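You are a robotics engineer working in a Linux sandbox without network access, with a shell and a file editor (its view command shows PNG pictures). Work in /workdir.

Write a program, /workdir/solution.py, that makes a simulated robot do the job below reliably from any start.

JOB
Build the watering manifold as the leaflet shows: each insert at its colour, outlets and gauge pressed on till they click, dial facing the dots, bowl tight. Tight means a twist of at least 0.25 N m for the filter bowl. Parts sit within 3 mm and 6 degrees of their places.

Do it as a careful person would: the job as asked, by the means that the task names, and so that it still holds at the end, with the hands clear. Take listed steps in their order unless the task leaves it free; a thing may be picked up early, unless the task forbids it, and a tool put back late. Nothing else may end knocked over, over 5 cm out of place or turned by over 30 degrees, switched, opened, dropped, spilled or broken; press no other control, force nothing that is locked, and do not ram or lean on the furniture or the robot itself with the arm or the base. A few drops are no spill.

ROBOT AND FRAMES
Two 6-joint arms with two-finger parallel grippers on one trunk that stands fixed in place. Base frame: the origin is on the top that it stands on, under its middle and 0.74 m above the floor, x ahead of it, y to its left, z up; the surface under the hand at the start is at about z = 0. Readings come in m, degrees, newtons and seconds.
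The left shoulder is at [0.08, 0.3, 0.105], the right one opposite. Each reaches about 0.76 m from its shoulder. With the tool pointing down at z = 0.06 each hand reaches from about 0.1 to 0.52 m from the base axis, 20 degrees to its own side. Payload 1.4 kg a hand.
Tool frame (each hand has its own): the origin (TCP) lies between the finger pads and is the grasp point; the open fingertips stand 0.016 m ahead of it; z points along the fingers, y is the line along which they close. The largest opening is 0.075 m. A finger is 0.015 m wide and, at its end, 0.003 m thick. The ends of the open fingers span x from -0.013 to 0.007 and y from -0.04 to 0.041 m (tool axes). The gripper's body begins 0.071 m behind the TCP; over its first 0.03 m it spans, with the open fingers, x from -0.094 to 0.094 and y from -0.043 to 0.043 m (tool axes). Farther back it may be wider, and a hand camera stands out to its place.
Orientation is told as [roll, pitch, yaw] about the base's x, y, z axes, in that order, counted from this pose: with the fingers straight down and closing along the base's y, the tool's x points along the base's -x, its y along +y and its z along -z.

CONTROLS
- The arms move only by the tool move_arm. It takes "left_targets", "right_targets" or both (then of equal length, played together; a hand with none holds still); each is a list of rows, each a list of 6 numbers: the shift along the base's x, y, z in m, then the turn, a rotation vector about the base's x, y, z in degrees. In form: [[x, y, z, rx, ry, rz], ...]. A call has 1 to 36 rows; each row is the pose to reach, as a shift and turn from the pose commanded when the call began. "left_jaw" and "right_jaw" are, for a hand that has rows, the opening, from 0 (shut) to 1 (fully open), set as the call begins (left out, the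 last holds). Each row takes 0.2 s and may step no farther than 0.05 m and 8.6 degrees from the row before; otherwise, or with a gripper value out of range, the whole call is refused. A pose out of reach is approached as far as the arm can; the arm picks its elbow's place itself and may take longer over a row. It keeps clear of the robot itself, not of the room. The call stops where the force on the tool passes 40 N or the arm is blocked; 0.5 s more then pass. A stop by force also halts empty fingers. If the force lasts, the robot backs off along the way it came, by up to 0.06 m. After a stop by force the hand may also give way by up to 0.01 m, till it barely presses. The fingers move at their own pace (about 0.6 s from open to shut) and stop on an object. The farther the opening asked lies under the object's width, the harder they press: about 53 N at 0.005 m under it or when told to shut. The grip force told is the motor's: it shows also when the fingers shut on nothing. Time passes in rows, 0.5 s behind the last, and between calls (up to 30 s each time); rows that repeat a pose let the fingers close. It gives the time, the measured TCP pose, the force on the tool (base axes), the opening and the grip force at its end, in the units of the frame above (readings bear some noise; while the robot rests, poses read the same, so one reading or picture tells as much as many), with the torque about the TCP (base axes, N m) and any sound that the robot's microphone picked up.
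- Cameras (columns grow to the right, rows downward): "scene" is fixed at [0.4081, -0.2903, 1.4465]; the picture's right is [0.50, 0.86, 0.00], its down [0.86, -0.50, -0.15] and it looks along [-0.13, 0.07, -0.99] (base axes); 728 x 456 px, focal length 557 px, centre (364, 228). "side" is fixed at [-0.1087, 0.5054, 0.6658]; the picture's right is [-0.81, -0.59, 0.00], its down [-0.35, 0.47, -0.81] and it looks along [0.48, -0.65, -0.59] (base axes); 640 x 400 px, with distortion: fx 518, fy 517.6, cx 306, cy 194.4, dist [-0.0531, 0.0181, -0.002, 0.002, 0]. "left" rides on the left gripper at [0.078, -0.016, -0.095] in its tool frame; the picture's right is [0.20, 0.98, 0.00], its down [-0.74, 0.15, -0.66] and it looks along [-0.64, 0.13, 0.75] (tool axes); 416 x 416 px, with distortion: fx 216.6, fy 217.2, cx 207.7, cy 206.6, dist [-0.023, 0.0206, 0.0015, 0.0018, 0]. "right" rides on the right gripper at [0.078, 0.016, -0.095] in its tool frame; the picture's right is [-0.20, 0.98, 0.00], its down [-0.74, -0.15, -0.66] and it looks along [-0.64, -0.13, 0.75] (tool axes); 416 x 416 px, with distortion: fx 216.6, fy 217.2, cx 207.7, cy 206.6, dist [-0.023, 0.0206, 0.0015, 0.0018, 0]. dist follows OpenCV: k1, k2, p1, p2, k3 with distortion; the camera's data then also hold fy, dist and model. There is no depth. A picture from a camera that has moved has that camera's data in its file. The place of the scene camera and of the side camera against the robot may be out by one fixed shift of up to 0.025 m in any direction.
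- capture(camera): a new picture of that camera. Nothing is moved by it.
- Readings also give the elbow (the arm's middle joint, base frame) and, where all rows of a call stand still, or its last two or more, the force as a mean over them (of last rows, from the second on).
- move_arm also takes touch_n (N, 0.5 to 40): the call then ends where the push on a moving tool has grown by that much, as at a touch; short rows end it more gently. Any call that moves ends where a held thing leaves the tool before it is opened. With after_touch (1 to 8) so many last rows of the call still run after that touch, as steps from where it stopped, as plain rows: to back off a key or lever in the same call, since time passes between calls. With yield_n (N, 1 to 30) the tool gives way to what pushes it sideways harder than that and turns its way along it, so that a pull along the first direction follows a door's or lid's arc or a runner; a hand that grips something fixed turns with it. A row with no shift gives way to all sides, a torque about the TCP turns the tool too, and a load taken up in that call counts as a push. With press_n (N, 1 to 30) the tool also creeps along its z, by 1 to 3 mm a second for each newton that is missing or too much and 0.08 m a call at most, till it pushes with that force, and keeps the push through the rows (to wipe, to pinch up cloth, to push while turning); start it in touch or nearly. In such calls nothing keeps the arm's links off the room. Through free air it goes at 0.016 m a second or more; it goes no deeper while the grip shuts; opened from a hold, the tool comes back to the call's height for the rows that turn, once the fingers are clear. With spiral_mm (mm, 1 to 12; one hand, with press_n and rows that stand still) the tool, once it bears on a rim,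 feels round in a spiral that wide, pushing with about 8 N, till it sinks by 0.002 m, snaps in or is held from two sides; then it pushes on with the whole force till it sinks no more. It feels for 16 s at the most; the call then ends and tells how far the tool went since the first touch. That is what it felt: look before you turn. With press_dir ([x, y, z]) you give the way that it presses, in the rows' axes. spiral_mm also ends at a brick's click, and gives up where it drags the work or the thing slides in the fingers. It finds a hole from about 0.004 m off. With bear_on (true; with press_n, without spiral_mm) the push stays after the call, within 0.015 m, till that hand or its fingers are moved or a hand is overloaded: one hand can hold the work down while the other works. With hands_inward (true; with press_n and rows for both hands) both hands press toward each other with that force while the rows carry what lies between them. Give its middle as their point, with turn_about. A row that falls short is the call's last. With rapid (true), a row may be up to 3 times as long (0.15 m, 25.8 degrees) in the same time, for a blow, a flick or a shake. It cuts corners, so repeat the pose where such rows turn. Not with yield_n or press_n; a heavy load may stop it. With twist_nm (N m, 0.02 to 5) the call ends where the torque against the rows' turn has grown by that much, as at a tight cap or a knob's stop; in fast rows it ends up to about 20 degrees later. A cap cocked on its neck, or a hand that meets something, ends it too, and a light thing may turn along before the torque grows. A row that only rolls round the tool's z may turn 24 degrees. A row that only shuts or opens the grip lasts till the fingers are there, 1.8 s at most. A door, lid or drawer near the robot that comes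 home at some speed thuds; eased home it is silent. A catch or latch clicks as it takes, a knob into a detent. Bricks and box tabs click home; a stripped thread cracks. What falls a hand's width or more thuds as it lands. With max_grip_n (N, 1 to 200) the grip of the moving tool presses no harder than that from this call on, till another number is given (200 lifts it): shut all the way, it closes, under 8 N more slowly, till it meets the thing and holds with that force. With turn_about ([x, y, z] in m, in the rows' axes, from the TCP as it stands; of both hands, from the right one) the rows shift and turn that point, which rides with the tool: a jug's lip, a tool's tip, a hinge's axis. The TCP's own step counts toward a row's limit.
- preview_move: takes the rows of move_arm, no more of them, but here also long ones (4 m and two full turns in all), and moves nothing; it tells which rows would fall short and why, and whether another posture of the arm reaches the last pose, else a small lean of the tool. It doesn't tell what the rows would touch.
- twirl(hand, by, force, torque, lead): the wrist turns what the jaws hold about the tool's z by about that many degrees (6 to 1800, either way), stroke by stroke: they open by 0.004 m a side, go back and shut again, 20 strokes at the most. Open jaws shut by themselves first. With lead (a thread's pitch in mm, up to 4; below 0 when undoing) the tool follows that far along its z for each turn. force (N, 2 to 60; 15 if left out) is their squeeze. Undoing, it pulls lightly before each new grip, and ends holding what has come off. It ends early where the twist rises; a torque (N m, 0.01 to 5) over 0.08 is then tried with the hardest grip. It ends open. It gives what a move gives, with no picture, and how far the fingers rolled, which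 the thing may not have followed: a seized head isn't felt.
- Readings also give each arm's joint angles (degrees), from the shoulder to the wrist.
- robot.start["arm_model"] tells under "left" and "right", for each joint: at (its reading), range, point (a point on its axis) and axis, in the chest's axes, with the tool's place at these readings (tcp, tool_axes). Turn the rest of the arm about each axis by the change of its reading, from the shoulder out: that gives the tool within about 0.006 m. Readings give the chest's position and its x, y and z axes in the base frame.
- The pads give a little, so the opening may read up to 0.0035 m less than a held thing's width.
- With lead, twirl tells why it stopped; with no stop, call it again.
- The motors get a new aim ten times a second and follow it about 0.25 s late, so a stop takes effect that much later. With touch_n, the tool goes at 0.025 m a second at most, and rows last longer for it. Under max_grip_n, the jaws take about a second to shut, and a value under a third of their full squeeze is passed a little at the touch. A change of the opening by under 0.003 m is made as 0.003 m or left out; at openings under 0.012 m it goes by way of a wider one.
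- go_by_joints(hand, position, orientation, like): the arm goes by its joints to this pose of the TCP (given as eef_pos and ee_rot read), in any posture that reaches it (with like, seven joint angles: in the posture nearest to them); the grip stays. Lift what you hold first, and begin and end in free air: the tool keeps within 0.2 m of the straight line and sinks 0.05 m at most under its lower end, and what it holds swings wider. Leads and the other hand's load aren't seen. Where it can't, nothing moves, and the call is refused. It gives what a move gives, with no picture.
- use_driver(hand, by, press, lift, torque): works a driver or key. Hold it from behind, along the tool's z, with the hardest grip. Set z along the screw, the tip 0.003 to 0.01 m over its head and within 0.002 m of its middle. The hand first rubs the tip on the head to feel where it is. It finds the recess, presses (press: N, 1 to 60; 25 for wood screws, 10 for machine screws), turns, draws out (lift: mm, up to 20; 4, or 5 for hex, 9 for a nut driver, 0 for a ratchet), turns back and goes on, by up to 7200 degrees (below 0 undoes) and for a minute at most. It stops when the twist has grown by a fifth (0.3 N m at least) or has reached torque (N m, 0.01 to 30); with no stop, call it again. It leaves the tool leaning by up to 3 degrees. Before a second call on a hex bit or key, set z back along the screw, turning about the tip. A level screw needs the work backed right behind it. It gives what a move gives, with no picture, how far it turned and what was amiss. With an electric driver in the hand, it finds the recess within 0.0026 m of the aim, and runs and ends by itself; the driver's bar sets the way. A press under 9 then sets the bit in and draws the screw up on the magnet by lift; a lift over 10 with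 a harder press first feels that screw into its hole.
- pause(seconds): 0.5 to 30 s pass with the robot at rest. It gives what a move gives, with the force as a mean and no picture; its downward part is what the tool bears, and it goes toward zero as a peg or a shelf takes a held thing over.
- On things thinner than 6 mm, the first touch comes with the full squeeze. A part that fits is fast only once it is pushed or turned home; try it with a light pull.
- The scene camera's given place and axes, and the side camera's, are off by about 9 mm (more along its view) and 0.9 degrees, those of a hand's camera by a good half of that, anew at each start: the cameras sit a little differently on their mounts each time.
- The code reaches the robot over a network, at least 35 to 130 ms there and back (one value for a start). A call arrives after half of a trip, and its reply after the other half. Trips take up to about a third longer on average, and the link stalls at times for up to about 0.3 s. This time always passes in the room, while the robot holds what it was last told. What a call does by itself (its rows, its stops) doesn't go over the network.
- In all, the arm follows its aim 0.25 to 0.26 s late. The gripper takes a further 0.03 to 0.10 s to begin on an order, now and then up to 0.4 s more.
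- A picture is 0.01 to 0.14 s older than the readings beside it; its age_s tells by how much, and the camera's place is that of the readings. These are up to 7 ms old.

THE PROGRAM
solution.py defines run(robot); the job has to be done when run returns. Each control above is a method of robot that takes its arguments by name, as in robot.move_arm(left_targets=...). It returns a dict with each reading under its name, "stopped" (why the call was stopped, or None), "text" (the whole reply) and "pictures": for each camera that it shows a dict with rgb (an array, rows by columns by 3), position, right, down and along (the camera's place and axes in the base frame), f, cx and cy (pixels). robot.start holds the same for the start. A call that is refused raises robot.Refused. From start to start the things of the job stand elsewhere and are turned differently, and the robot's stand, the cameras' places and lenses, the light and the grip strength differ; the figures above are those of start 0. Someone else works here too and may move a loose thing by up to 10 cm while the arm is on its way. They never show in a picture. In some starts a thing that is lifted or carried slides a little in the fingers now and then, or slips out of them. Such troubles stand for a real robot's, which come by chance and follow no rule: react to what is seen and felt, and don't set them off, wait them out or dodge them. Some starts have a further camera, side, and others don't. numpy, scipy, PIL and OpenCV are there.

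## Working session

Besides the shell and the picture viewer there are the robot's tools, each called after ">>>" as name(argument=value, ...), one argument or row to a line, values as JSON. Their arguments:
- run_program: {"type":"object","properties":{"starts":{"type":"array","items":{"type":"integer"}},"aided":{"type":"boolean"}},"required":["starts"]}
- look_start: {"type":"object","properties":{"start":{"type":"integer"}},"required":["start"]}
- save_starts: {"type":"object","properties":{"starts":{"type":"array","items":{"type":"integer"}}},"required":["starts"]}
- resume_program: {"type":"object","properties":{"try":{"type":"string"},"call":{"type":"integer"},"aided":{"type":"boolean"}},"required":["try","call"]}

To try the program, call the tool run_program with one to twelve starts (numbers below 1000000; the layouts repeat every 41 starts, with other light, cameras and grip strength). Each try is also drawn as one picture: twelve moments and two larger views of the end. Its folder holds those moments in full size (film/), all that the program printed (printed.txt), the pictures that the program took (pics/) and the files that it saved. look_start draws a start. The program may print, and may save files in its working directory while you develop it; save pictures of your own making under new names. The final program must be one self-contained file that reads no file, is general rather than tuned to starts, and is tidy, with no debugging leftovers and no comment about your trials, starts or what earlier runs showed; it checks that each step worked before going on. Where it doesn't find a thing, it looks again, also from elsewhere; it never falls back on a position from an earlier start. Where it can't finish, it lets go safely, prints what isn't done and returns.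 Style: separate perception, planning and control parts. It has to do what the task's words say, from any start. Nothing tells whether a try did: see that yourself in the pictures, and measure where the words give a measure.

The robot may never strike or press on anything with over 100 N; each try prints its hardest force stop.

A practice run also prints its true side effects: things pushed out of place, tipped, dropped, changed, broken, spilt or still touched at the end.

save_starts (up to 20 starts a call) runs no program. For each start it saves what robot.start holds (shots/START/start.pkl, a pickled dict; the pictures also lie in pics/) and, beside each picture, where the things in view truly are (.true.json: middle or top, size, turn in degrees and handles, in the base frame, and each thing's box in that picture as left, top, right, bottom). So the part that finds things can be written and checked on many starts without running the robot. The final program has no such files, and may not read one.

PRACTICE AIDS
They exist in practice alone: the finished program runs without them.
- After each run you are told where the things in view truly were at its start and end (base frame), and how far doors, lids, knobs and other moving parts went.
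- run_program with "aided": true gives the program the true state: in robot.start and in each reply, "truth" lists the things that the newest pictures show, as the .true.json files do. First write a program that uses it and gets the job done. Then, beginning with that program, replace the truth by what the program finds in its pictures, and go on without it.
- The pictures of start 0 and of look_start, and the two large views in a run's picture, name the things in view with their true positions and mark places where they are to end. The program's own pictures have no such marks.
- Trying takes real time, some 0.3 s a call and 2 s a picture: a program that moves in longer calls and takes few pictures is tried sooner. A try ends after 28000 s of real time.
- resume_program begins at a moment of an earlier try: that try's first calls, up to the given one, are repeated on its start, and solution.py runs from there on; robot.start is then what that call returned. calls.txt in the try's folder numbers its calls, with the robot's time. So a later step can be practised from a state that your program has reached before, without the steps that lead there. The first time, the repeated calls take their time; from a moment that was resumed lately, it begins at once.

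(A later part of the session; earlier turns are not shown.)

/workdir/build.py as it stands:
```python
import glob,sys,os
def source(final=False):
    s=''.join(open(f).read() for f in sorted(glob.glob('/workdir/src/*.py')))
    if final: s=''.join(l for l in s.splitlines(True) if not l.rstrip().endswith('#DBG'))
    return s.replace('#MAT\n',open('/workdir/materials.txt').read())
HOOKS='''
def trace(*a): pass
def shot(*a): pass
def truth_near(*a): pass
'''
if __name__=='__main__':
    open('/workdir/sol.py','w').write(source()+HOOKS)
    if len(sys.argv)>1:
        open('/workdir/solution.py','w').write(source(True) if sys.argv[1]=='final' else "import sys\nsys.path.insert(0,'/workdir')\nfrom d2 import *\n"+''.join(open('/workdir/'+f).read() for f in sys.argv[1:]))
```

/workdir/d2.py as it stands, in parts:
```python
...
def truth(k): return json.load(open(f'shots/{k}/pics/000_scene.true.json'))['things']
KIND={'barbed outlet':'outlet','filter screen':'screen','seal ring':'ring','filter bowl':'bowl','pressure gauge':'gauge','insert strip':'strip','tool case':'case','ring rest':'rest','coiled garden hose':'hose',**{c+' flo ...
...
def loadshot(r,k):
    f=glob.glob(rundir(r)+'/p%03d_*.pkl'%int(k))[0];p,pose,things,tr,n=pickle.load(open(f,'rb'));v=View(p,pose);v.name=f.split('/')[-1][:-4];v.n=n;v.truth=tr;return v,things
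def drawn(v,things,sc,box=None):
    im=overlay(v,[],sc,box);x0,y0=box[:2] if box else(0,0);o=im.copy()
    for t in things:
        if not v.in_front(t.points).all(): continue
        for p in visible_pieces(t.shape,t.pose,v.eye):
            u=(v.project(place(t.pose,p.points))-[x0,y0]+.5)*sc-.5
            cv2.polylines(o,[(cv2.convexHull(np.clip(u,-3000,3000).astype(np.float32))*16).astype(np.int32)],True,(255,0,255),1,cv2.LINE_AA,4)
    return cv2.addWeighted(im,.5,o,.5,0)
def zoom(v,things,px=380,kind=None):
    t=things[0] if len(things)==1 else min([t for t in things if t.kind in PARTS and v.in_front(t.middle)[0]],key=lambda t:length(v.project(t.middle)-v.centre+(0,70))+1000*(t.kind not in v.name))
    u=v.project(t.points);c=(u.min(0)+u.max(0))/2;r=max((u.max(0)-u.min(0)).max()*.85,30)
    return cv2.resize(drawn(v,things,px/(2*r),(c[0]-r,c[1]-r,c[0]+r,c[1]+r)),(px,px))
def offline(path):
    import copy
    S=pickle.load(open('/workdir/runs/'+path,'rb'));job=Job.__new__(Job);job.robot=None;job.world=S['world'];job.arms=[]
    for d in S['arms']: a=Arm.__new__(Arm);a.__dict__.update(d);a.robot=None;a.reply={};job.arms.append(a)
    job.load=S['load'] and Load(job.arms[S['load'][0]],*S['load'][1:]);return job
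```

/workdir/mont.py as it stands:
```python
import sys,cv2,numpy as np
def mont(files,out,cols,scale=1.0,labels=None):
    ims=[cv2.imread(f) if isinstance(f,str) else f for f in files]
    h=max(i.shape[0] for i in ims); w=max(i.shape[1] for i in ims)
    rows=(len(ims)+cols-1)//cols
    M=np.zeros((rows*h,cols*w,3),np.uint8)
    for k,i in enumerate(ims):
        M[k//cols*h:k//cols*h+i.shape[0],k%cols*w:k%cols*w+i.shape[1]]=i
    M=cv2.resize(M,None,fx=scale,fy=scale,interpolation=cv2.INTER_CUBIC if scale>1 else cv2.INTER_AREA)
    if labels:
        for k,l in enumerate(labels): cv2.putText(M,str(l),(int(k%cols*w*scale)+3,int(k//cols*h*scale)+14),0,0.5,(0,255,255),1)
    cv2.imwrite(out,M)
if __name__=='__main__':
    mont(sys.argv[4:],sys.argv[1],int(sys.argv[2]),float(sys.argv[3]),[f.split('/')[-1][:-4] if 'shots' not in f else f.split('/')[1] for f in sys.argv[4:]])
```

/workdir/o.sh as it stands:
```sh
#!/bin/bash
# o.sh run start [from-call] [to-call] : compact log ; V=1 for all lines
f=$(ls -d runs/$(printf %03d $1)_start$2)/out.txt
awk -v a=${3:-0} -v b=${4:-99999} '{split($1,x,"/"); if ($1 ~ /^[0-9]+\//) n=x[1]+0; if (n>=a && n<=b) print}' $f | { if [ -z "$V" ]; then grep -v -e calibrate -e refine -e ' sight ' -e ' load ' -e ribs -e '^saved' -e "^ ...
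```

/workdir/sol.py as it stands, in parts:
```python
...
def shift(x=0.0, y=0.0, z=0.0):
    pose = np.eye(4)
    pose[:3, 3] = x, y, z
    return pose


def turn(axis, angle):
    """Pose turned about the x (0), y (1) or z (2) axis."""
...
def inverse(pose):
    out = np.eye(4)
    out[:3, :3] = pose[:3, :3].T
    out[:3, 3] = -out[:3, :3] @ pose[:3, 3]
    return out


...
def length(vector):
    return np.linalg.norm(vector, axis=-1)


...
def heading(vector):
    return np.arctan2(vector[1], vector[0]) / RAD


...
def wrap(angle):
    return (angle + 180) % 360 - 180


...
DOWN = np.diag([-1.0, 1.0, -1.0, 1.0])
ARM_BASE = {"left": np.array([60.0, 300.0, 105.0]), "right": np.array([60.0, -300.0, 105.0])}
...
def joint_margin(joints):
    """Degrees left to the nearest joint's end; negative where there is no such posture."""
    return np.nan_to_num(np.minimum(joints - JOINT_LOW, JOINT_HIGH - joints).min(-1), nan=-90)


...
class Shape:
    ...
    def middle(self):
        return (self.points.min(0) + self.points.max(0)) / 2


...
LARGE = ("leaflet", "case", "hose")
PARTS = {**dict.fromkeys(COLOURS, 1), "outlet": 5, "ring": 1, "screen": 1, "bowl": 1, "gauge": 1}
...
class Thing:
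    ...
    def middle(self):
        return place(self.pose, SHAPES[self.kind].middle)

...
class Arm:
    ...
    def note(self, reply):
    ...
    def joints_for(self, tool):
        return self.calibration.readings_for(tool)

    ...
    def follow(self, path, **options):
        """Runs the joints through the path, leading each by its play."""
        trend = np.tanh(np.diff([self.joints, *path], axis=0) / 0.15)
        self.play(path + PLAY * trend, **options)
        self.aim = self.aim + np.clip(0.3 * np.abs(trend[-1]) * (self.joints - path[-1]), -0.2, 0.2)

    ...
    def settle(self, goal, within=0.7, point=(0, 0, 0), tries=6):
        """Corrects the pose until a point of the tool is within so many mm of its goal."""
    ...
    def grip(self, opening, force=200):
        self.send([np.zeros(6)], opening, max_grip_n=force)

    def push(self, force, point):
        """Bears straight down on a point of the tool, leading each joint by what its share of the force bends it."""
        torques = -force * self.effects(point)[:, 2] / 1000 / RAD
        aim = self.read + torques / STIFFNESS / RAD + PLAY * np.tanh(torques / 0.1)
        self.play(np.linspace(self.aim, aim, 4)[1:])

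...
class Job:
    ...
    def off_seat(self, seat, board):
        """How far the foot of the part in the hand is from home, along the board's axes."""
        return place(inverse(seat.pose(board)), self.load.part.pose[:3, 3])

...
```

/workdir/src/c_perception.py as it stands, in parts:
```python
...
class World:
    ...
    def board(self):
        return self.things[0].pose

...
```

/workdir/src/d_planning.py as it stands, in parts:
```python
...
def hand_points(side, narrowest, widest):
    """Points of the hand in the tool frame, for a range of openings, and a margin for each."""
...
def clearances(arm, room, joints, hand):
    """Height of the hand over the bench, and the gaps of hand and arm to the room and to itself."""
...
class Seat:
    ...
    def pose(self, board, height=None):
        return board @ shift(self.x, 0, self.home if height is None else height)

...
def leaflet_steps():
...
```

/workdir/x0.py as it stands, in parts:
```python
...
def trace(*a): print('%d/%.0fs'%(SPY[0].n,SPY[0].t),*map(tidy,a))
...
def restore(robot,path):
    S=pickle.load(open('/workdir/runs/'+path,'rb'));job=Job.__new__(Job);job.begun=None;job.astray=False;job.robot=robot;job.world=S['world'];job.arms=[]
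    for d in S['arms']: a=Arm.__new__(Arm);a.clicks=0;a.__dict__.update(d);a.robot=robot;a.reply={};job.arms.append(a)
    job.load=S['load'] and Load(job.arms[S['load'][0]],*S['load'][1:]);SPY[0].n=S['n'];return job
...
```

```bash
cd /workdir; V=1 ./o.sh 23 9 416 424; V=1 ./o.sh 23 1 551 558;V=1 ./o.sh 23 1 354 362; V=1 ./o.sh 23 7 400 408; V=1 ./o.sh 23 9 664 678;V=1 ./o.sh 23 1 470 473; ./o.sh 23 7 621 | grep -v -e push -e gripped -e deliver| head -40
```

```text
416/578s load [0 0.2 -1.3 0.1 0.8 0.1] 22 0.272 28.6
416/578s sight (246 0.946 [0 -0.4 0.1 0 -0.2 -0.1])
416/578s aligned [0.1 0.1 -0.1 0 0.7 0.]
417/582s lowered [-1.3 -0.2 0.9] [0.4 -0.2 1.]
418/583s push 5 [0 -2.4 -4.9] 1.13 [1.2 0.3 3.3]
419/584s push 10 [0.2 -3.1 -6.2] 1.41 [0.3 0.5 9.7]
420/586s push 16 [-0.3 -3.9 -8.1] 1.65 [2.5 0.8 16.3]
421/587s push 22 [-1.6 -5.4 -10.7] 2.12 [4.1 1.4 20.1]
424/589s load [-4.7 -0.3 4.1 0.3 9.1 0.3] 19 0.218 28.6
424/589s sight (209 0.909 [-0.1 0.1 -0.2 0.1 0.1 0.])
424/589s fastened False [-0.2 -0.5 -3.9]
551/723s aligned [-0.5 -0.5 -1.7 0.2 0.3 1.3]
552/725s lowered [0.4 1.6 2.3] [0.2 -0.3 0.6]
553/726s push 5 [-1.2 -0.6 -0.2] 1.11 [2.9 1.1 4.7]
554/728s push 10 [-2 -2.7 -2.6] 0.665 [1.8 1.4 9.6]
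555/729s push 16 [-3 -6 -7.2] 1.04 [3.4 1 12.2]
558/732s load [0 0.4 0.4 0.2 -0.5 -0.5] 136 0.476 42.7
558/732s sight (63 0.875 [-1.1 1.7 -0.7 0.2 -0.6 0.1])
558/732s fastened False [-0.6 1.4 1.5]
354/435s aligned [-0.3 0.6 -0.2 0.1 0.1 -0.]
355/439s lowered [-1 0.5 5.8] [-4 0.6 7.4]
356/440s push 5 [0.8 -2 -4.8] 1.33 [-0.1 0.9 3.2]
357/441s push 10 [1.6 -2.2 -7.5] 1.86 [-1.1 1.7 10.7]
358/442s push 16 [2.1 -2.4 -8.5] 2.02 [-0.8 -0.9 17.3]
 # 359 move_arm {'heard': 'snap'}
359/444s push 22 [2.9 -3 -10.4] 2.39 [-0.1 0.2 21.3]
362/446s load [-6.1 -0.3 6.3 0 11.2 0.] 14 0.152 28.4
362/446s sight (185 0.964 [-0.6 0.2 -0.7 0.2 -0.2 -0.1])
362/446s fastened True [-0.1 -0.4 -4.6]
400/582s load [3.1 0.1 -5.7 0.1 2.8 0.1] 18 0.217 28.6
400/582s sight (173 0.925 [-0.1 0.1 -0.3 0 0.1 0.1])
400/582s aligned [-0.1 -0.2 -0.5 0.3 0.3 0.1]
401/587s lowered [0.9 0.4 -0.2] [-0.3 -0.3 0.6]
402/588s push 5 [-0.7 -1.1 -6.] 1.74 [0.9 -0.1 3.3]
403/589s push 10 [-1.6 -1.8 -7.6] 2.06 [-0.8 -1.4 10.5]
404/590s push 16 [-1.5 -2.7 -8.9] 2.36 [1 -0.8 15.8]
 # 405 move_arm {'heard': 'snap'}
405/591s push 22 [-1.6 -4.1 -12.3] 2.6 [-0.8 0.1 20.3]
408/594s load [-0.3 0 -0.1 0 0.3 0.] 9 0.115 28.6
408/594s sight (160 0.904 [-0.1 0 -0.2 0.1 0.1 0.1])
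408/594s fastened True [0.1 0 -5.8]
667/891s load [-0.5 0.1 -0.7 0.2 0.4 -0.1] 143 0.888 23.9
667/891s sight (98 0.907 [0.2 0.3 -0.3 -0.1 0.1 -0.])
670/893s load [-0.5 0.1 -0.7 0.3 0.4 -0.] 139 0.863 23.9
670/893s sight (104 0.929 [0.3 0 0.1 0 0 -0.1])
675/897s load [-0.5 0.1 -0.5 0.2 0.4 -0.1] 133 0.826 23.9
675/897s sight (100 0.917 [-0.2 -0.1 0.1 0.1 0.1 0.1])
675/897s aligned [0.5 0.2 0.2 0.1 -0.1 -0.]
676/900s lowered [-1.9 4.2 14.] [-1.9 0.2 8.]
678/901s load [-0.4 0.2 -4.1 -0.1 2.6 -0.1] 140 0.838 23.9
678/901s sight (73 0.936 [-0.6 0.5 -0.5 -0.2 -0.2 0.])
678/901s fastened True [-0.4 2.7 17.9]
678/901s SETBACK it doesn't go in
470/621s load [1 0.4 1.3 -0.4 0.8 0.1] 133 0.751 23.2
470/621s sight (53 0.898 [-0.4 0.3 0 -0.1 -0.2 -0.])
470/621s aligned [0.2 -0.4 -0.5 0.2 0.1 0.1]
471/624s lowered [0.4 0 5.8] [-0.1 0.7 0.8]
473/625s load [1.1 0.4 1.9 -0.6 2 0.2] 110 0.618 23.2
473/625s sight (56 0.918 [0 -0.3 -0.4 -0.1 0 0.])
473/625s fastened True [0.1 -0.3 5.3]
473/625s SETBACK it doesn't go in
621/845s verify filter screen [-0.1 -0.2 0.6 0.2 0.5 -2.3] 96 0.881 ((screen [342 -55 77.] 0 -150) (ring [341 -54 45.] 0 -112))
621/845s ===== gauge
624/850s SETBACK it isn't where it was seen
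632/869s fetch [525.2 -210.7 11.8] 89.8 8.54 ((r 54 0) (r -12 0)) [-35.4 0 39.] 57
637/878s pregrasp [-2.1 -0.3 -1.9 0 0 -0.6] 64 0.43
650/897s set down [0.4 -0.8 -2 -0.1 0 -0.2] [0.8 0.8 1.4]
655/903s SETBACK it isn't where it was seen
662/920s SETBACK it isn't seen anywhere
668/935s SETBACK it isn't seen anywhere
674/950s SETBACK it isn't seen anywhere
680/965s SETBACK it isn't seen anywhere
686/980s SETBACK it isn't seen anywhere
686/980s ===== filter bowl
767/1090s SETBACK the left hand's camera doesn't find the board
849/1196s SETBACK the left hand's camera doesn't find the board
931/1301s SETBACK the left hand's camera doesn't find the board
1013/1407s SETBACK the left hand's camera doesn't find the board
1095/1514s SETBACK the left hand's camera doesn't find the board
1177/1622s SETBACK the left hand's camera doesn't find the board
1259/1728s SETBACK the left hand's camera doesn't find the board
1341/1832s SETBACK the left hand's camera doesn't find the board
END 1342 1833.6 324.889538225
```

```bash
cd /workdir; V=1 ./o.sh 23 7 686 725; ls runs/023_start7/pics | tail -230 | head -8; ls runs/023_start7/*gauge*.jpg | tr '\n' ' '; V=1 ./o.sh 23 7 622 632 | grep refine;  V=1 ./o.sh 23 7 122 132 | grep refine
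```

```text
686/980s SETBACK it isn't seen anywhere
saved 13 686
686/980s ===== filter bowl
689/988s calibrate [-44 24 63 76 19 9.] None
692/992s calibrate [-35 19 77 69 35 40.] None
695/996s calibrate [-35 19 77 69 35 40.] None
698/1000s calibrate [-35 19 77 69 35 40.] None
701/1003s calibrate [-35 19 77 69 35 40.] None
704/1007s calibrate [-35 19 77 69 35 40.] None
707/1011s calibrate [-35 19 77 69 35 40.] None
710/1015s calibrate [-41 12 85 62 28 62.] None
713/1019s calibrate [-40 2 97 55 25 35.] None
716/1024s calibrate [-44 24 63 76 19 9.] None
719/1028s calibrate [-35 19 77 69 35 40.] None
722/1031s calibrate [-35 19 77 69 35 40.] None
725/1035s calibrate [-35 19 77 69 35 40.] None
619_right.json
619_right.png
623_right.json
623_right.png
625_right.json
625_right.png
628_right.json
628_right.png
runs/023_start7/p125_inspect_gauge.jpg runs/023_start7/p127_inspect_gauge.jpg runs/023_start7/p131_inspect_gauge.jpg 624/850s refine holder [437.8 -286.4 11.] lean 0 False 10 0.0833
624/850s refine holder [437.8 -286.4 11.] lean 0 False 10 0.0833
624/850s refine gauge [522.9 -211.4 9.8] lean 90 False 48 0.429
624/850s refine yellow [390.1 -237.5 14.] lean 0 False 26 0.929
624/850s refine blue [421.9 -162.3 8.5] lean 90 False 33 0.825
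624/850s refine outlet [506.8 -206.3 14.9] lean 90 False 18 0.148
624/850s refine green [472.9 -181.2 8.5] lean 90 False 28 0.824
624/850s refine gauge [522.9 -211.4 9.8] lean 90 False 48 0.429
624/850s refine outlet [506.8 -206.3 14.9] lean 90 False 11 0.0917
632/869s refine holder [432.2 -124.8 11.] lean 0 False 78 0.655
632/869s refine gauge [525.2 -210.4 10.2] lean 90 False 119 0.617
632/869s refine yellow [390.5 -237.8 14.] lean 0 False 22 0.917
632/869s refine blue [422.1 -161.6 8.5] lean 90 False 39 0.83
632/869s refine green [473.1 -181.2 8.5] lean 90 False 45 0.882
124/217s refine holder [441.8 -346.7 11.] lean 0 False 7 0.0714
124/217s refine holder [441.8 -346.7 11.] lean 0 False 7 0.0714
124/217s refine outlet [511.3 -495.3 14.9] lean 90 False 84 0.677
124/217s refine red [444.7 -411.9 19.3] lean 0 True 0 0
124/217s refine red [444.7 -411.9 19.3] lean 0 True 0 0
131/232s refine holder [441.9 -352.4 11.] lean 0 False 6 0.0625
131/232s refine holder [441.9 -352.4 11.] lean 0 False 6 0.0625
131/232s refine outlet [511.3 -495.2 14.9] lean 90 False 85 0.685
131/232s refine red [444.5 -413 19.3] lean 0 True 0 0
131/232s refine red [444.5 -413 19.3] lean 0 True 0 0
```

```bash
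cd /workdir; python3 - <<'E'
from d2 import *
ims=[]
for k in (125,127,22):
    v,th=loadshot('23:7',k);ims.append(zoom(v,th,390))
v,th=loadshot('23:7',22);ims.append(drawn(v,th,390/416))
ims.append(cv2.resize(cv2.imread('runs/023_start7/film/11_1834s.png') if 0 else drawn(*loadshot('23:7',2),1)[:,136:592],(390,390)))
for f in sorted(glob.glob('runs/023_start7/pics/*left.png'))[1:9:3]: ims.append(cv2.resize(cv2.imread(f),(390,390)))
mont(ims,'v/a.png',4,1)
job=offline('023_start7/state_13.pkl');print(job.world.board[:3,3],[(t.kind,t.middle.round()) for t in job.world.things if t.kind in LARGE],job.arms[0].waiting,job.arms[0].joints)
E
```

```text
[ 330.93 -273.98    0.  ] [('leaflet', array([ 681., -159.,  130.])), ('case', array([446., 319.,  57.])), ('hose', array([ 458., -721.,   31.]))] [ 34.8  -35.01 105.32  80.09   0.13   0.4 ] [ 34.8  -35.01 105.32  80.09   0.13   0.4 ]
```

View /workdir/v/a.png

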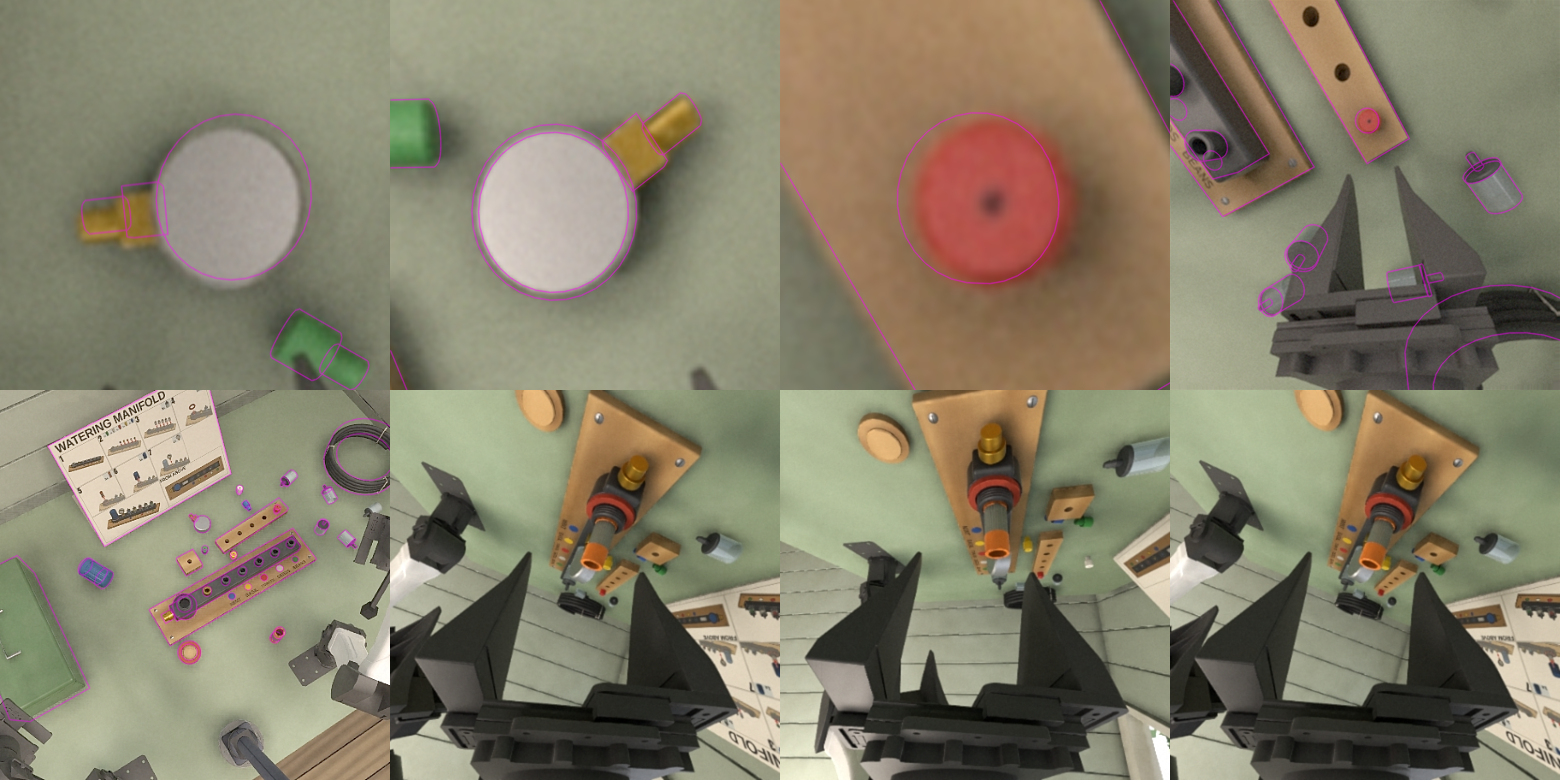

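```bash
cd /workdir; python3 - <<'E'
from d2 import *
for k in range(41):
    out=[]
    for t in truth(k):
        kind=KIND.get(t['name'])
        if kind in PARTS:
            c=np.array(t['centre'])*1000;d=length((c-ARM_BASE['right'])[:2]);dl=length((c-ARM_BASE['left'])[:2])
            if d>560 or d<150: out.append('%s(%d,%d) r%d l%d t%d a%d'%(kind,c[0],c[1],d,dl,t['tilt'],wrap(t['yaw']-heading(c-ARM_BASE['right']))))
    if out: print(k,' | '.join(out))
E
```

```text
3 screen(414,201) r613 l367 t0 a-119 | outlet(193,-357) r144 l670 t0 a-38
4 ring(449,118) r571 l429 t0 a-133 | bowl(555,135) r658 l521 t91 a-76
5 bowl(490,116) r598 l467 t91 a-34
6 outlet(625,-488) r595 l969 t90 a133 | bowl(468,148) r605 l435 t91 a160
7 screen(161,-209) r135 l518 t0 a-139 | bowl(538,94) r619 l520 t91 a169
10 bowl(528,78) r601 l517 t91 a-91
11 outlet(551,-587) r568 l1013 t90 a-22
12 outlet(534,-638) r582 l1050 t90 a-67 | outlet(604,-512) r583 l977 t90 a27
13 outlet(160,-382) r129 l689 t90 a-99
14 blue(382,254) r640 l325 t0 a157 | red(579,54) r628 l574 t0 a31 | white(458,156) r605 l423 t0 a-47 | green(416,155) r577 l384 t0 a-50 | outlet(611,-58) r601 l657 t90 a130 | outlet(726,7) r733 l727 t90 a-124 | outlet(644,88) r701 l621 t90 a-47 | outlet(627,173) r738 l581 t90 a90 | gauge(285,214) r561 l240 t90 a-143
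15 outlet(581,-592) r597 l1033 t90 a-130
16 outlet(613,-532) r599 l999 t90 a172
19 screen(122,-193) r123 l496 t0 a-15 | outlet(674,-530) r655 l1032 t90 a176
21 outlet(609,-524) r592 l990 t90 a-110 | bowl(426,131) r565 l403 t91 a124
22 screen(166,-220) r132 l530 t0 a-149 | outlet(540,-620) r576 l1037 t0 a-47
23 bowl(525,51) r582 l527 t91 a-169
24 bowl(437,163) r597 l401 t91 a179
25 outlet(546,-630) r587 l1049 t90 a-164 | bowl(530,52) r587 l531 t91 a40
26 bowl(474,101) r576 l459 t91 a-120
30 screen(156,-236) r115 l544 t0 a-48 | bowl(552,6) r579 l573 t91 a97
31 bowl(423,131) r563 l400 t91 a69
32 screen(531,136) r641 l498 t0 a-10 | bowl(508,49) r567 l513 t91 a102
34 screen(407,144) r563 l380 t0 a74 | bowl(492,83) r577 l483 t91 a-46
35 bowl(484,124) r599 l459 t91 a-132
37 bowl(538,83) r612 l524 t91 a143
38 screen(176,-280) r117 l591 t0 a-147 | bowl(460,97) r563 l448 t91 a-110
```

```bash
cd /workdir; cat > x9.py <<'E'
def bowl(robot):
    robot.capture(camera='right');return [(t['centre'],t['yaw'],t['tilt']) for t in robot.truth if 'bowl' in t['name']]
def main(robot):
    job=restore(robot,'023_start8/state_12.pkl');arm=job.arms[0];arm.note(robot.pause(seconds=.5));seat=leaflet_steps()[12];board=job.world.board
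    foot=job.load.grasp.hold[:3,3]
    trace(arm.joints,job.off_seat(seat,board),bowl(robot))
    for f in(3,6,6):
        arm.push(f,foot);trace('push',f,job.off_seat(seat,board),arm.force,bowl(robot))
    arm.push(2,foot)
    for k in range(9):
        r=arm.note(robot.twirl(hand='right',by=120,force=20,torque=.35,lead=3))
        trace('twirl',arm.joints,job.off_seat(seat,board),arm.force,r['right_ft_torque'],arm.opening,bowl(robot))
        if k in(0,8): print(r['text'])
E
python3 build.py x0.py x9.py
```

```text
(no output)
```

>>> resume_program(
  try="023_start8",
  call=386,
  aided=true,
)

```text
start 8: the program ran to its end; ended at 1097 s after 27 calls; force stops 0; side effects: none; picture: runs/024_start8/film.png
truly, at the start (base frame, m): blue flow insert middle [0.506, -0.457, 0.014], turned 30.0 degrees; yellow flow insert middle [0.531, -0.251, 0.014], turned 38.0 degrees; red flow insert middle [0.486, -0.554, 0.014], turned -111.0 degrees; white flow insert middle [0.437, -0.437, 0.02], turned -89.0 degrees; green flow insert middle [0.532, -0.295, 0.014], turned -48.0 degrees; filter screen middle [0.501, -0.366, 0.035], turned 119.0 degrees; seal ring middle [0.426, 0.025, 0.011], turned -91.0 degrees; barbed outlet middle [0.291, -0.555, 0.015], turned -145.0 degrees; barbed outlet middle [0.199, -0.63, 0.015], turned 6.0 degrees; barbed outlet middle [0.281, -0.634, 0.027], turned -107.0 degrees; barbed outlet middle [0.383, -0.651, 0.015], turned 146.0 degrees; barbed outlet middle [0.452, -0.61, 0.027], turned -76.0 degrees; filter bowl middle [0.425, -0.062, 0.025], turned -178.0 degrees; pressure gauge middle [0.393, -0.267, 0.034], turned 43.0 degrees; tool case middle [0.47, 0.22, 0.058], turned 179.0 degrees; ring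 rest middle [0.426, 0.025, 0.006], turned -91.0 degrees
truly, at the end (base frame, m): blue flow insert middle [0.342, -0.275, 0.058], turned 55.0 degrees; yellow flow insert middle [0.531, -0.251, 0.014], turned 38.0 degrees; red flow insert middle [0.342, -0.375, 0.058], turned -102.0 degrees; white flow insert middle [0.437, -0.437, 0.02], turned -89.0 degrees; green flow insert middle [0.532, -0.295, 0.014], turned -48.0 degrees; filter screen middle [0.342, -0.155, 0.077], turned 165.0 degrees; seal ring middle [0.341, -0.156, 0.045], turned 178.0 degrees; barbed outlet middle [0.291, -0.555, 0.015], turned -145.0 degrees; barbed outlet middle [0.199, -0.63, 0.015], turned 6.0 degrees; barbed outlet middle [0.342, -0.275, 0.069], turned -52.0 degrees; barbed outlet middle [0.383, -0.651, 0.015], turned 146.0 degrees; barbed outlet middle [0.342, -0.375, 0.069], turned -46.0 degrees; filter bowl middle [0.342, -0.155, 0.092], turned 7.0 degrees; pressure gauge middle [0.342, -0.22, 0.079], turned 90.0 degrees; ring rest middle [0.427, 0.024, 0.006], turned -91.0 degrees; insert strip middle [0.437, -0.437, 0.009], turned -89.0 degrees
```

```bash
cd /workdir; cut -c1-700 runs/024_start8/out.txt | sed 's/  */ /g' | grep -v '^left_\|^chest'
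```

```text
388/514s [ 21.7 3.1 105.1 67.4 -0.4 112.6] [0.4 0.4 8.9] (((0.342 -0.155 0.096) 18 0))
390/516s push 3 [ 1. -0.2 8.1] [ 0.2 -1. 4.9] (((0.342 -0.155 0.096) 18 0))
392/517s push 6 [ 1. -0.6 7.6] [ 0.4 -0.5 7.1] (((0.342 -0.155 0.096) 18 0))
394/518s push 6 [ 1. -0.7 7.6] [0. 0.6 8. ] (((0.342 -0.155 0.096) 18 0))
 # 396 twirl {'fingers rolled': 5.0, 'strokes': 3}
397/586s twirl [21.6 9.8 98.5 69.1 0.2 84.4] [-0.2 3.4 4.9] [1. 1.2 0.6] (0.05 0.04 0.03) 75 (((0.342 -0.155 0.096) 16 0))
t: 585.7
right_eef_pos: [0.3451, -0.1419, 0.1049]
right_ee_rot: [2.6, -0.5, -63.0]
right_contact_force: [1.0, 1.2, 0.6]
right_mean force: [0.38, 0.29, 0.86]
right_ft_torque: [0.05, 0.04, 0.03]
right_opening: 0.075
right_grasp_force: 0.0
right_joint angles: [21.5, 9.8, 0.0, 98.5, 69.1, 90.3, 84.5]
right_elbow: [0.12, -0.2759, 0.3649]
fingers rolled: 5.0
strokes: 3
 # 398 twirl {'stopped': 'the arm has no room for the strokes', 'fingers rolled': 7.0, 'strokes': 3}
399/644s twirl [ 21.6 5.8 103.6 67.8 -0.2 104.9] [ 0.8 -1. 2. ] [-0.8 0.1 2.7] (0.03 -0.3 0.06) 48.5 (((0.342 -0.155 0.095) 12 0))
 # 400 twirl {'fingers rolled': 50.0, 'strokes': 3}
401/709s twirl [20.7 8.4 99.6 69.6 0.6 92.1] [5.5 3.8 6.6] [1.1 0.5 0.4] (0.01 0.02 0.05) 75 (((0.342 -0.155 0.095) -36 0))
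 # 402 twirl {'fingers rolled': 12.0, 'strokes': 3}
403/774s twirl [ 20.9 4.3 104.4 69.4 -0. 117.4] [ 8.1 -0.7 5.2] [-1.2 -0.4 -0.4] (0 0.05 0.04) 74.7 (((0.342 -0.155 0.095) -46 0))
 # 404 twirl {'fingers rolled': 102.0, 'strokes': 4}
405/845s twirl [ 20.7 4.6 103.7 70.5 -0.6 117.5] [ 7.8 -2.9 7.3] [-0.9 -0.1 -0.4] (-0.04 0.07 0.03) 74.9 (((0.342 -0.155 0.094) -145 0))
 # 406 twirl {'fingers rolled': 38.0, 'strokes': 3}
407/910s twirl [ 20.7 5.2 101.7 72. -1.1 117.6] [ 5.1 -1.2 13.4] [ 1.5 -0.7 0. ] (-0.05 0.08 0.01) 75 (((0.342 -0.155 0.094) -180 0))
 # 408 twirl {'fingers rolled': 102.0, 'strokes': 4}
409/974s twirl [ 20.7 5.7 102.2 71.8 -1.2 117.5] [ 5.8 -2.7 9.3] [-0.1 0.4 0.9] (0 0.01 0.02) 75 (((0.342 -0.155 0.093) 81 0))
 # 410 twirl {'stopped': 'the arm has no room for the strokes', 'fingers rolled': 35.0, 'strokes': 3}
411/1032s twirl [ 20.7 5.5 102.3 71.9 -1.2 117.5] [ 5.9 -3.7 9.5] [ 0.3 -0.2 3. ] (-0.05 -0.13 -0.05) 48.9 (((0.342 -0.155 0.093) 50 0))
 # 412 twirl {'fingers rolled': 45.0, 'strokes': 3}
413/1096s twirl [ 20.6 5.9 103.6 69.6 -1.2 117.5] [4.6 0.2 2. ] [1.7 0.6 1. ] (-0.02 0.03 0.01) 75 (((0.342 -0.155 0.092) 7 0))
t: 1096.4
right_eef_pos: [0.347, -0.1474, 0.1033]
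right_ee_rot: [0.2, 1.5, -97.0]
right_contact_force: [1.7, 0.6, 1.0]
right_mean force: [0.96, 0.88, 1.34]
right_ft_torque: [-0.02, 0.03, 0.01]
right_opening: 0.075
right_grasp_force: 0.0
right_joint angles: [20.4, 5.9, 0.0, 103.6, 69.6, 88.7, 117.4]
right_elbow: [0.1041, -0.284, 0.3679]
fingers rolled: 45.0
strokes: 3
END 413 1096.4 1.481897112
```

```bash
cd /workdir; cat > x9.py <<'E'
def bowl(robot):
    robot.capture(camera='right');return [(t['centre'][2]*1000,t['yaw'],t['tilt']) for t in robot.truth if 'bowl' in t['name']]
def main(robot):
    job=restore(robot,'023_start8/state_12.pkl');arm=job.arms[0];arm.note(robot.pause(seconds=.5));seat=leaflet_steps()[12];board=job.world.board
    hold=inverse(shift(z=48)@DOWN@shift(5,0,0));job.load=None
    tool=lambda spin,h:seat.pose(board,h)@turn(2,spin)@inverse(hold)
    spins=np.arange(360,-360,-6.);Q=arm.joints_for(np.array([tool(s,55) for s in spins]));ok=(joint_margin(Q)>3)
    now=heading((inverse(board)@arm.tool@hold)[:,0]);k=np.abs(spins-now).argmin();a=b=k
    while ok[a-1]:a-=1
    while ok[b+1]:b+=1
    room=job.room(arm);print(spins[a],spins[b],now,[(int(Q[i,5]),int(clearances(arm,room,Q[i],hand_points('right',49,62))[1].min())) for i in range(a,b,4)])
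    hi,lo=spins[a],spins[b];h=57.5
    def go(s0,s1,h0,h1,step=7,**o):
        n=int(abs(s1-s0)/step)+1;arm.follow([arm.joints_for(tool(s,z)) for s,z in zip(np.linspace(s0,s1,n+1)[1:],np.linspace(h0,h1,n+1)[1:])],**o)
    def state(s): return 'lag',wrap(heading((inverse(board)@arm.tool@hold)[:,0])-s),'T',tuple(arm.reply['right_ft_torque']),arm.force,arm.opening,bowl(robot)
    for stroke in range(6):
        arm.grip(64);go(now,hi,h,h);arm.settle(tool(hi,h),.8);arm.grip(0,10);now=hi;trace('stroke',stroke,*state(now))
        while now>lo+1:
            nxt=max(now-50,lo);h1=h-4*(now-nxt)/360;go(now,nxt,h-1,h1-1);now,h=nxt,h1;trace(now,*state(now))
        z=bowl(robot)[0][0]
        if stroke and z>last-1.2: break
        last=z
    arm.grip(64);go(now,hi,h,h);arm.settle(tool(hi,h),.8);arm.grip(0,200);now=hi
    for k in range(30):
        go(now,now-1.5,h,h);now-=1.5;trace(now,*state(now))
    arm.grip(64)
E
python3 build.py x0.py x9.py
```

```text
(no output)
```

>>> resume_program(
  try="023_start8",
  call=386,
  aided=true,
)

```text
start 8: the program ran to its end; ended at 681 s after 157 calls; force stops 0; side effects: none; picture: runs/025_start8/film.png
truly, at the start (base frame, m): blue flow insert middle [0.506, -0.457, 0.014], turned 30.0 degrees; yellow flow insert middle [0.531, -0.251, 0.014], turned 38.0 degrees; red flow insert middle [0.486, -0.554, 0.014], turned -111.0 degrees; white flow insert middle [0.437, -0.437, 0.02], turned -89.0 degrees; green flow insert middle [0.532, -0.295, 0.014], turned -48.0 degrees; filter screen middle [0.501, -0.366, 0.035], turned 119.0 degrees; seal ring middle [0.426, 0.025, 0.011], turned -91.0 degrees; barbed outlet middle [0.291, -0.555, 0.015], turned -145.0 degrees; barbed outlet middle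 [0.199, -0.63, 0.015], turned 6.0 degrees; barbed outlet middle [0.281, -0.634, 0.027], turned -107.0 degrees; barbed outlet middle [0.383, -0.651, 0.015], turned 146.0 degrees; barbed outlet middle [0.452, -0.61, 0.027], turned -76.0 degrees; filter bowl middle [0.425, -0.062, 0.025], turned -178.0 degrees; pressure gauge middle [0.393, -0.267, 0.034], turned 43.0 degrees; tool case middle [0.47, 0.22, 0.058], turned 179.0 degrees; ring rest middle [0.426, 0.025, 0.006], turned -91.0 degrees
truly, at the end (base frame, m): yellow flow insert middle [0.531, -0.251, 0.014], turned 38.0 degrees; white flow insert middle [0.437, -0.437, 0.02], turned -89.0 degrees; green flow insert middle [0.532, -0.295, 0.014], turned -48.0 degrees; filter screen middle [0.342, -0.155, 0.077], turned 165.0 degrees; seal ring middle [0.341, -0.156, 0.045], turned 175.0 degrees; barbed outlet middle [0.291, -0.555, 0.015], turned -145.0 degrees; barbed outlet middle [0.199, -0.63, 0.015], turned 6.0 degrees; barbed outlet middle [0.342, -0.275, 0.069], turned -52.0 degrees; barbed outlet middle [0.383, -0.651, 0.015], turned 146.0 degrees; barbed outlet middle [0.342, -0.375, 0.069], turned -46.0 degrees; filter bowl middle [0.342, -0.155, 0.087], turned 10.0 degrees; pressure gauge middle [0.342, -0.22, 0.079], turned 90.0 degrees; ring rest middle [0.427, 0.024, 0.006], turned -91.0 degrees; insert strip middle [0.437, -0.437, 0.009], turned -89.0 degrees; tool case middle [0.47, 0.22, 0.058], turned 179.0 degrees; leaflet middle [0.696, -0.244, 0.133], turned -89.0 degrees
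```

```bash
cd /workdir; ./o.sh 25 8
```

```text
240.0 0.0 -0.13398478639988337 [(-113, 5), (-88, 9), (-65, 9), (-42, 9), (-21, 9), (0, 5), (21, 6), (43, 3), (65, 1), (88, 7)]
396/529s stroke 0 lag -0.159 T (-0.03 -0.03 0) [0.1 1.1 -0.1] 48.6 ((96 17 0))
398/531s 190 lag 0.266 T (-0.02 0.13 0.07) [-0.3 -0.3 -0.1] 48.6 ((95 -32 0))
400/534s 140 lag 0.341 T (-0.01 0.13 0.05) [-0.2 -0.5 1.2] 48.6 ((95 -82 0))
402/536s 90 lag 0.529 T (0.3 -0.03 0.08) [1.6 -0.3 -0.6] 48.6 ((94 -131 0))
404/538s 40 lag 0.0607 T (0 -0.02 0.08) [1.3 0.9 2.4] 48.6 ((94 178 0))
406/540s 0 lag 0.24 T (-0.09 -0.1 0.08) [2.8 0.3 2.6] 48.6 ((94 139 0))
413/554s stroke 1 lag -0.634 T (-0.07 0.02 0) [0 1.7 0.4] 47.8 ((94 139 0))
415/556s 190 lag 0.157 T (0.02 -0.25 0.09) [-2.9 -2.9 -0.5] 47.8 ((93 90 0))
417/558s 140 lag 0.342 T (0.1 0.22 0.09) [-1.9 -1.5 0.4] 47.8 ((93 40 0))
419/561s 90 lag 0.537 T (0.32 -0.07 0.05) [1.2 0.2 1.6] 47.8 ((92 -10 0))
421/563s 40 lag 0.0541 T (0.06 0.11 0.06) [2.9 -0.1 2.7] 47.8 ((92 -61 0))
423/565s 0 lag 0.136 T (-0.04 -0.21 0.08) [1.4 -0.8 4.5] 47.8 ((92 -101 0))
429/576s stroke 2 lag -0.748 T (0.08 -0.03 0.02) [1 0.4 -0.1] 48.6 ((92 -101 0))
431/579s 190 lag 0.263 T (-0.02 0.21 0.07) [-1.4 -1.5 0.7] 48.6 ((91 -150 0))
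433/581s 140 lag 0.534 T (0.11 0.26 0.1) [-2.3 -1.6 0.5] 48.6 ((91 161 0))
435/584s 90 lag -0.0614 T (0.06 -0.04 0.12) [2 1.4 1.9] 48.6 ((90 110 0))
437/586s 40 lag 0.253 T (0.05 -0.22 0.07) [0.5 1.3 1.5] 48.6 ((90 60 0))
439/588s 0 lag -0.073 T (-0.11 -0.06 0.08) [1.6 -0.1 3.9] 48.6 ((90 20 0))
450/604s stroke 3 lag -0.151 T (-0.06 0.03 0.01) [0.1 0.7 -0.6] 48.4 ((90 20 0))
452/607s 190 lag 0.568 T (-0.03 0.22 0.09) [0.4 -1.1 0.7] 48.4 ((89 -29 0))
454/609s 140 lag 0.445 T (0.08 0.28 0.09) [-1.2 -1.6 0.3] 48.4 ((89 -79 0))
456/612s 90 lag 0.328 T (0.04 0.11 0.11) [4.3 1.2 2.2] 48.4 ((88 -129 0))
458/614s 40 lag 0.264 T (0.19 -0.22 0.08) [1.4 -0.9 0.7] 48.4 ((88 -178 0))
460/616s 0 lag -0.0443 T (-0.13 0.26 0.11) [4.8 1.7 2.3] 48.4 ((88 142 0))
466/627s stroke 4 lag -0.361 T (-0.2 0.17 -0.01) [0.1 -0.7 0.3] 48.2 ((88 142 0))
468/630s 190 lag 0.442 T (0.11 0.16 0.1) [-2.1 -1.3 -0.7] 48.2 ((87 93 0))
470/632s 140 lag 0.236 T (0.17 0.23 0.11) [0.7 -0.9 1.1] 48.2 ((87 42 0))
472/634s 90 lag 1.91 T (-0.04 -0.01 0.27) [2.2 1 1.6] 48.4 ((87 17 0))
474/637s 40 lag 1.6 T (-0.01 -0.01 0.33) [-0.7 0.5 1.4] 48.6 ((87 17 0))
476/639s 0 lag 1.22 T (0.06 -0.07 0.32) [1.7 1.3 1.2] 48.4 ((87 17 0))
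484/652s 238 lag 0.387 T (0.11 -0.16 0.21) [0.2 -0.3 0.] 48 ((87 17 0))
486/653s 237 lag 1.82 T (0.24 -0.04 0.48) [-0.5 -3.8 -0.3] 48 ((87 17 0))
488/654s 236 lag 2.83 T (-0.03 0.21 0.6) [0.2 -3.7 0.1] 48 ((87 16 0))
490/654s 234 lag 3.21 T (0.65 -0.39 0.9) [-3.2 -5.8 0.5] 48.1 ((87 16 0))
492/656s 232 lag 3.01 T (0.01 0.14 0.67) [0.5 -2.4 -0.8] 47.8 ((87 16 0))
494/656s 231 lag 2.41 T (0.25 -0.01 0.64) [-0.9 -4 0.2] 47.7 ((87 16 0))
496/657s 230 lag 2.42 T (0.6 -0.38 0.86) [-2.4 -5.5 -0.4] 47.6 ((87 16 0))
498/658s 228 lag 3.49 T (0.29 -0.03 1.01) [-2 -5.4 -1.5] 47.5 ((87 15 0))
500/659s 226 lag 3.43 T (0.74 -0.4 1.08) [-3.4 -7 0.4] 47.5 ((87 15 0))
502/660s 225 lag 4 T (0.18 0.07 1.14) [-0.5 -4.6 -0.4] 47.5 ((87 15 0))
504/661s 224 lag 4.1 T (0.74 -0.44 1.28) [-2.9 -7.2 -0.5] 47.5 ((87 14 0))
506/662s 222 lag 4.52 T (0.42 -0.06 1.48) [-1.1 -6 -1.6] 47.5 ((87 14 0))
508/663s 220 lag 4.74 T (0.71 -0.3 1.48) [-1.9 -7.5 -0.8] 47.6 ((87 13 0))
510/664s 219 lag 5.69 T (0.21 0.31 1.51) [-1 -6.7 -0.3] 47.6 ((87 13 0))
512/665s 218 lag 5.82 T (0.23 0.4 1.59) [-1 -6.6 -0.4] 47.6 ((87 12 0))
514/666s 216 lag 5.06 T (0.08 0.3 1.42) [-1.8 -4.8 0.] 47.8 ((87 11 0))
516/667s 214 lag 4.22 T (0.48 -0.2 1.45) [-1.1 -7.6 -2.2] 48 ((87 11 0))
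518/668s 213 lag 5.54 T (0.2 0.33 1.62) [0 -5.2 0.4] 48.1 ((87 11 0))
520/669s 212 lag 3.46 T (0.38 -0.04 1.26) [-1.8 -6.2 -1.6] 48.4 ((87 11 0))
522/670s 210 lag 0.894 T (0.06 0.04 0.9) [-1.6 -5 -3.6] 47.8 ((87 11 0))
524/671s 208 lag 0.2 T (0.19 -0.09 0.91) [-0.4 -7 -2.6] 47.7 ((87 11 0))
526/672s 207 lag -0.145 T (-0.03 -0.09 0.85) [-3.4 -5.5 -2.6] 47.7 ((87 11 0))
528/673s 206 lag -0.741 T (-0.37 0.22 0.59) [-0.1 -4.2 -3.4] 47.6 ((87 11 0))
530/674s 204 lag -0.143 T (-0.53 0.75 0.54) [2.1 -4 -2.4] 47.5 ((87 11 0))
532/675s 202 lag 0.957 T (0.02 -0.07 0.95) [0.3 -5.8 -1.6] 47.5 ((87 11 0))
534/676s 201 lag 1.43 T (-0.24 0.56 0.92) [1.5 -6.6 -1.8] 47.5 ((87 11 0))
536/677s 200 lag 2.23 T (-0.29 0.5 1.13) [0.7 -5.8 -1.4] 47.5 ((87 11 0))
538/678s 198 lag 2.85 T (-0.02 0.35 1.28) [-0.3 -6.7 -2.2] 47.5 ((87 10 0))
540/678s 196 lag 3.39 T (-0.06 0.42 1.44) [0.4 -6.9 -1.9] 47.5 ((87 10 0))
542/679s 195 lag 2.84 T (0.21 -0.25 1.54) [-0.6 -8 -3.8] 47.7 ((87 10 0))
END 543 680.6 2.058899677
```

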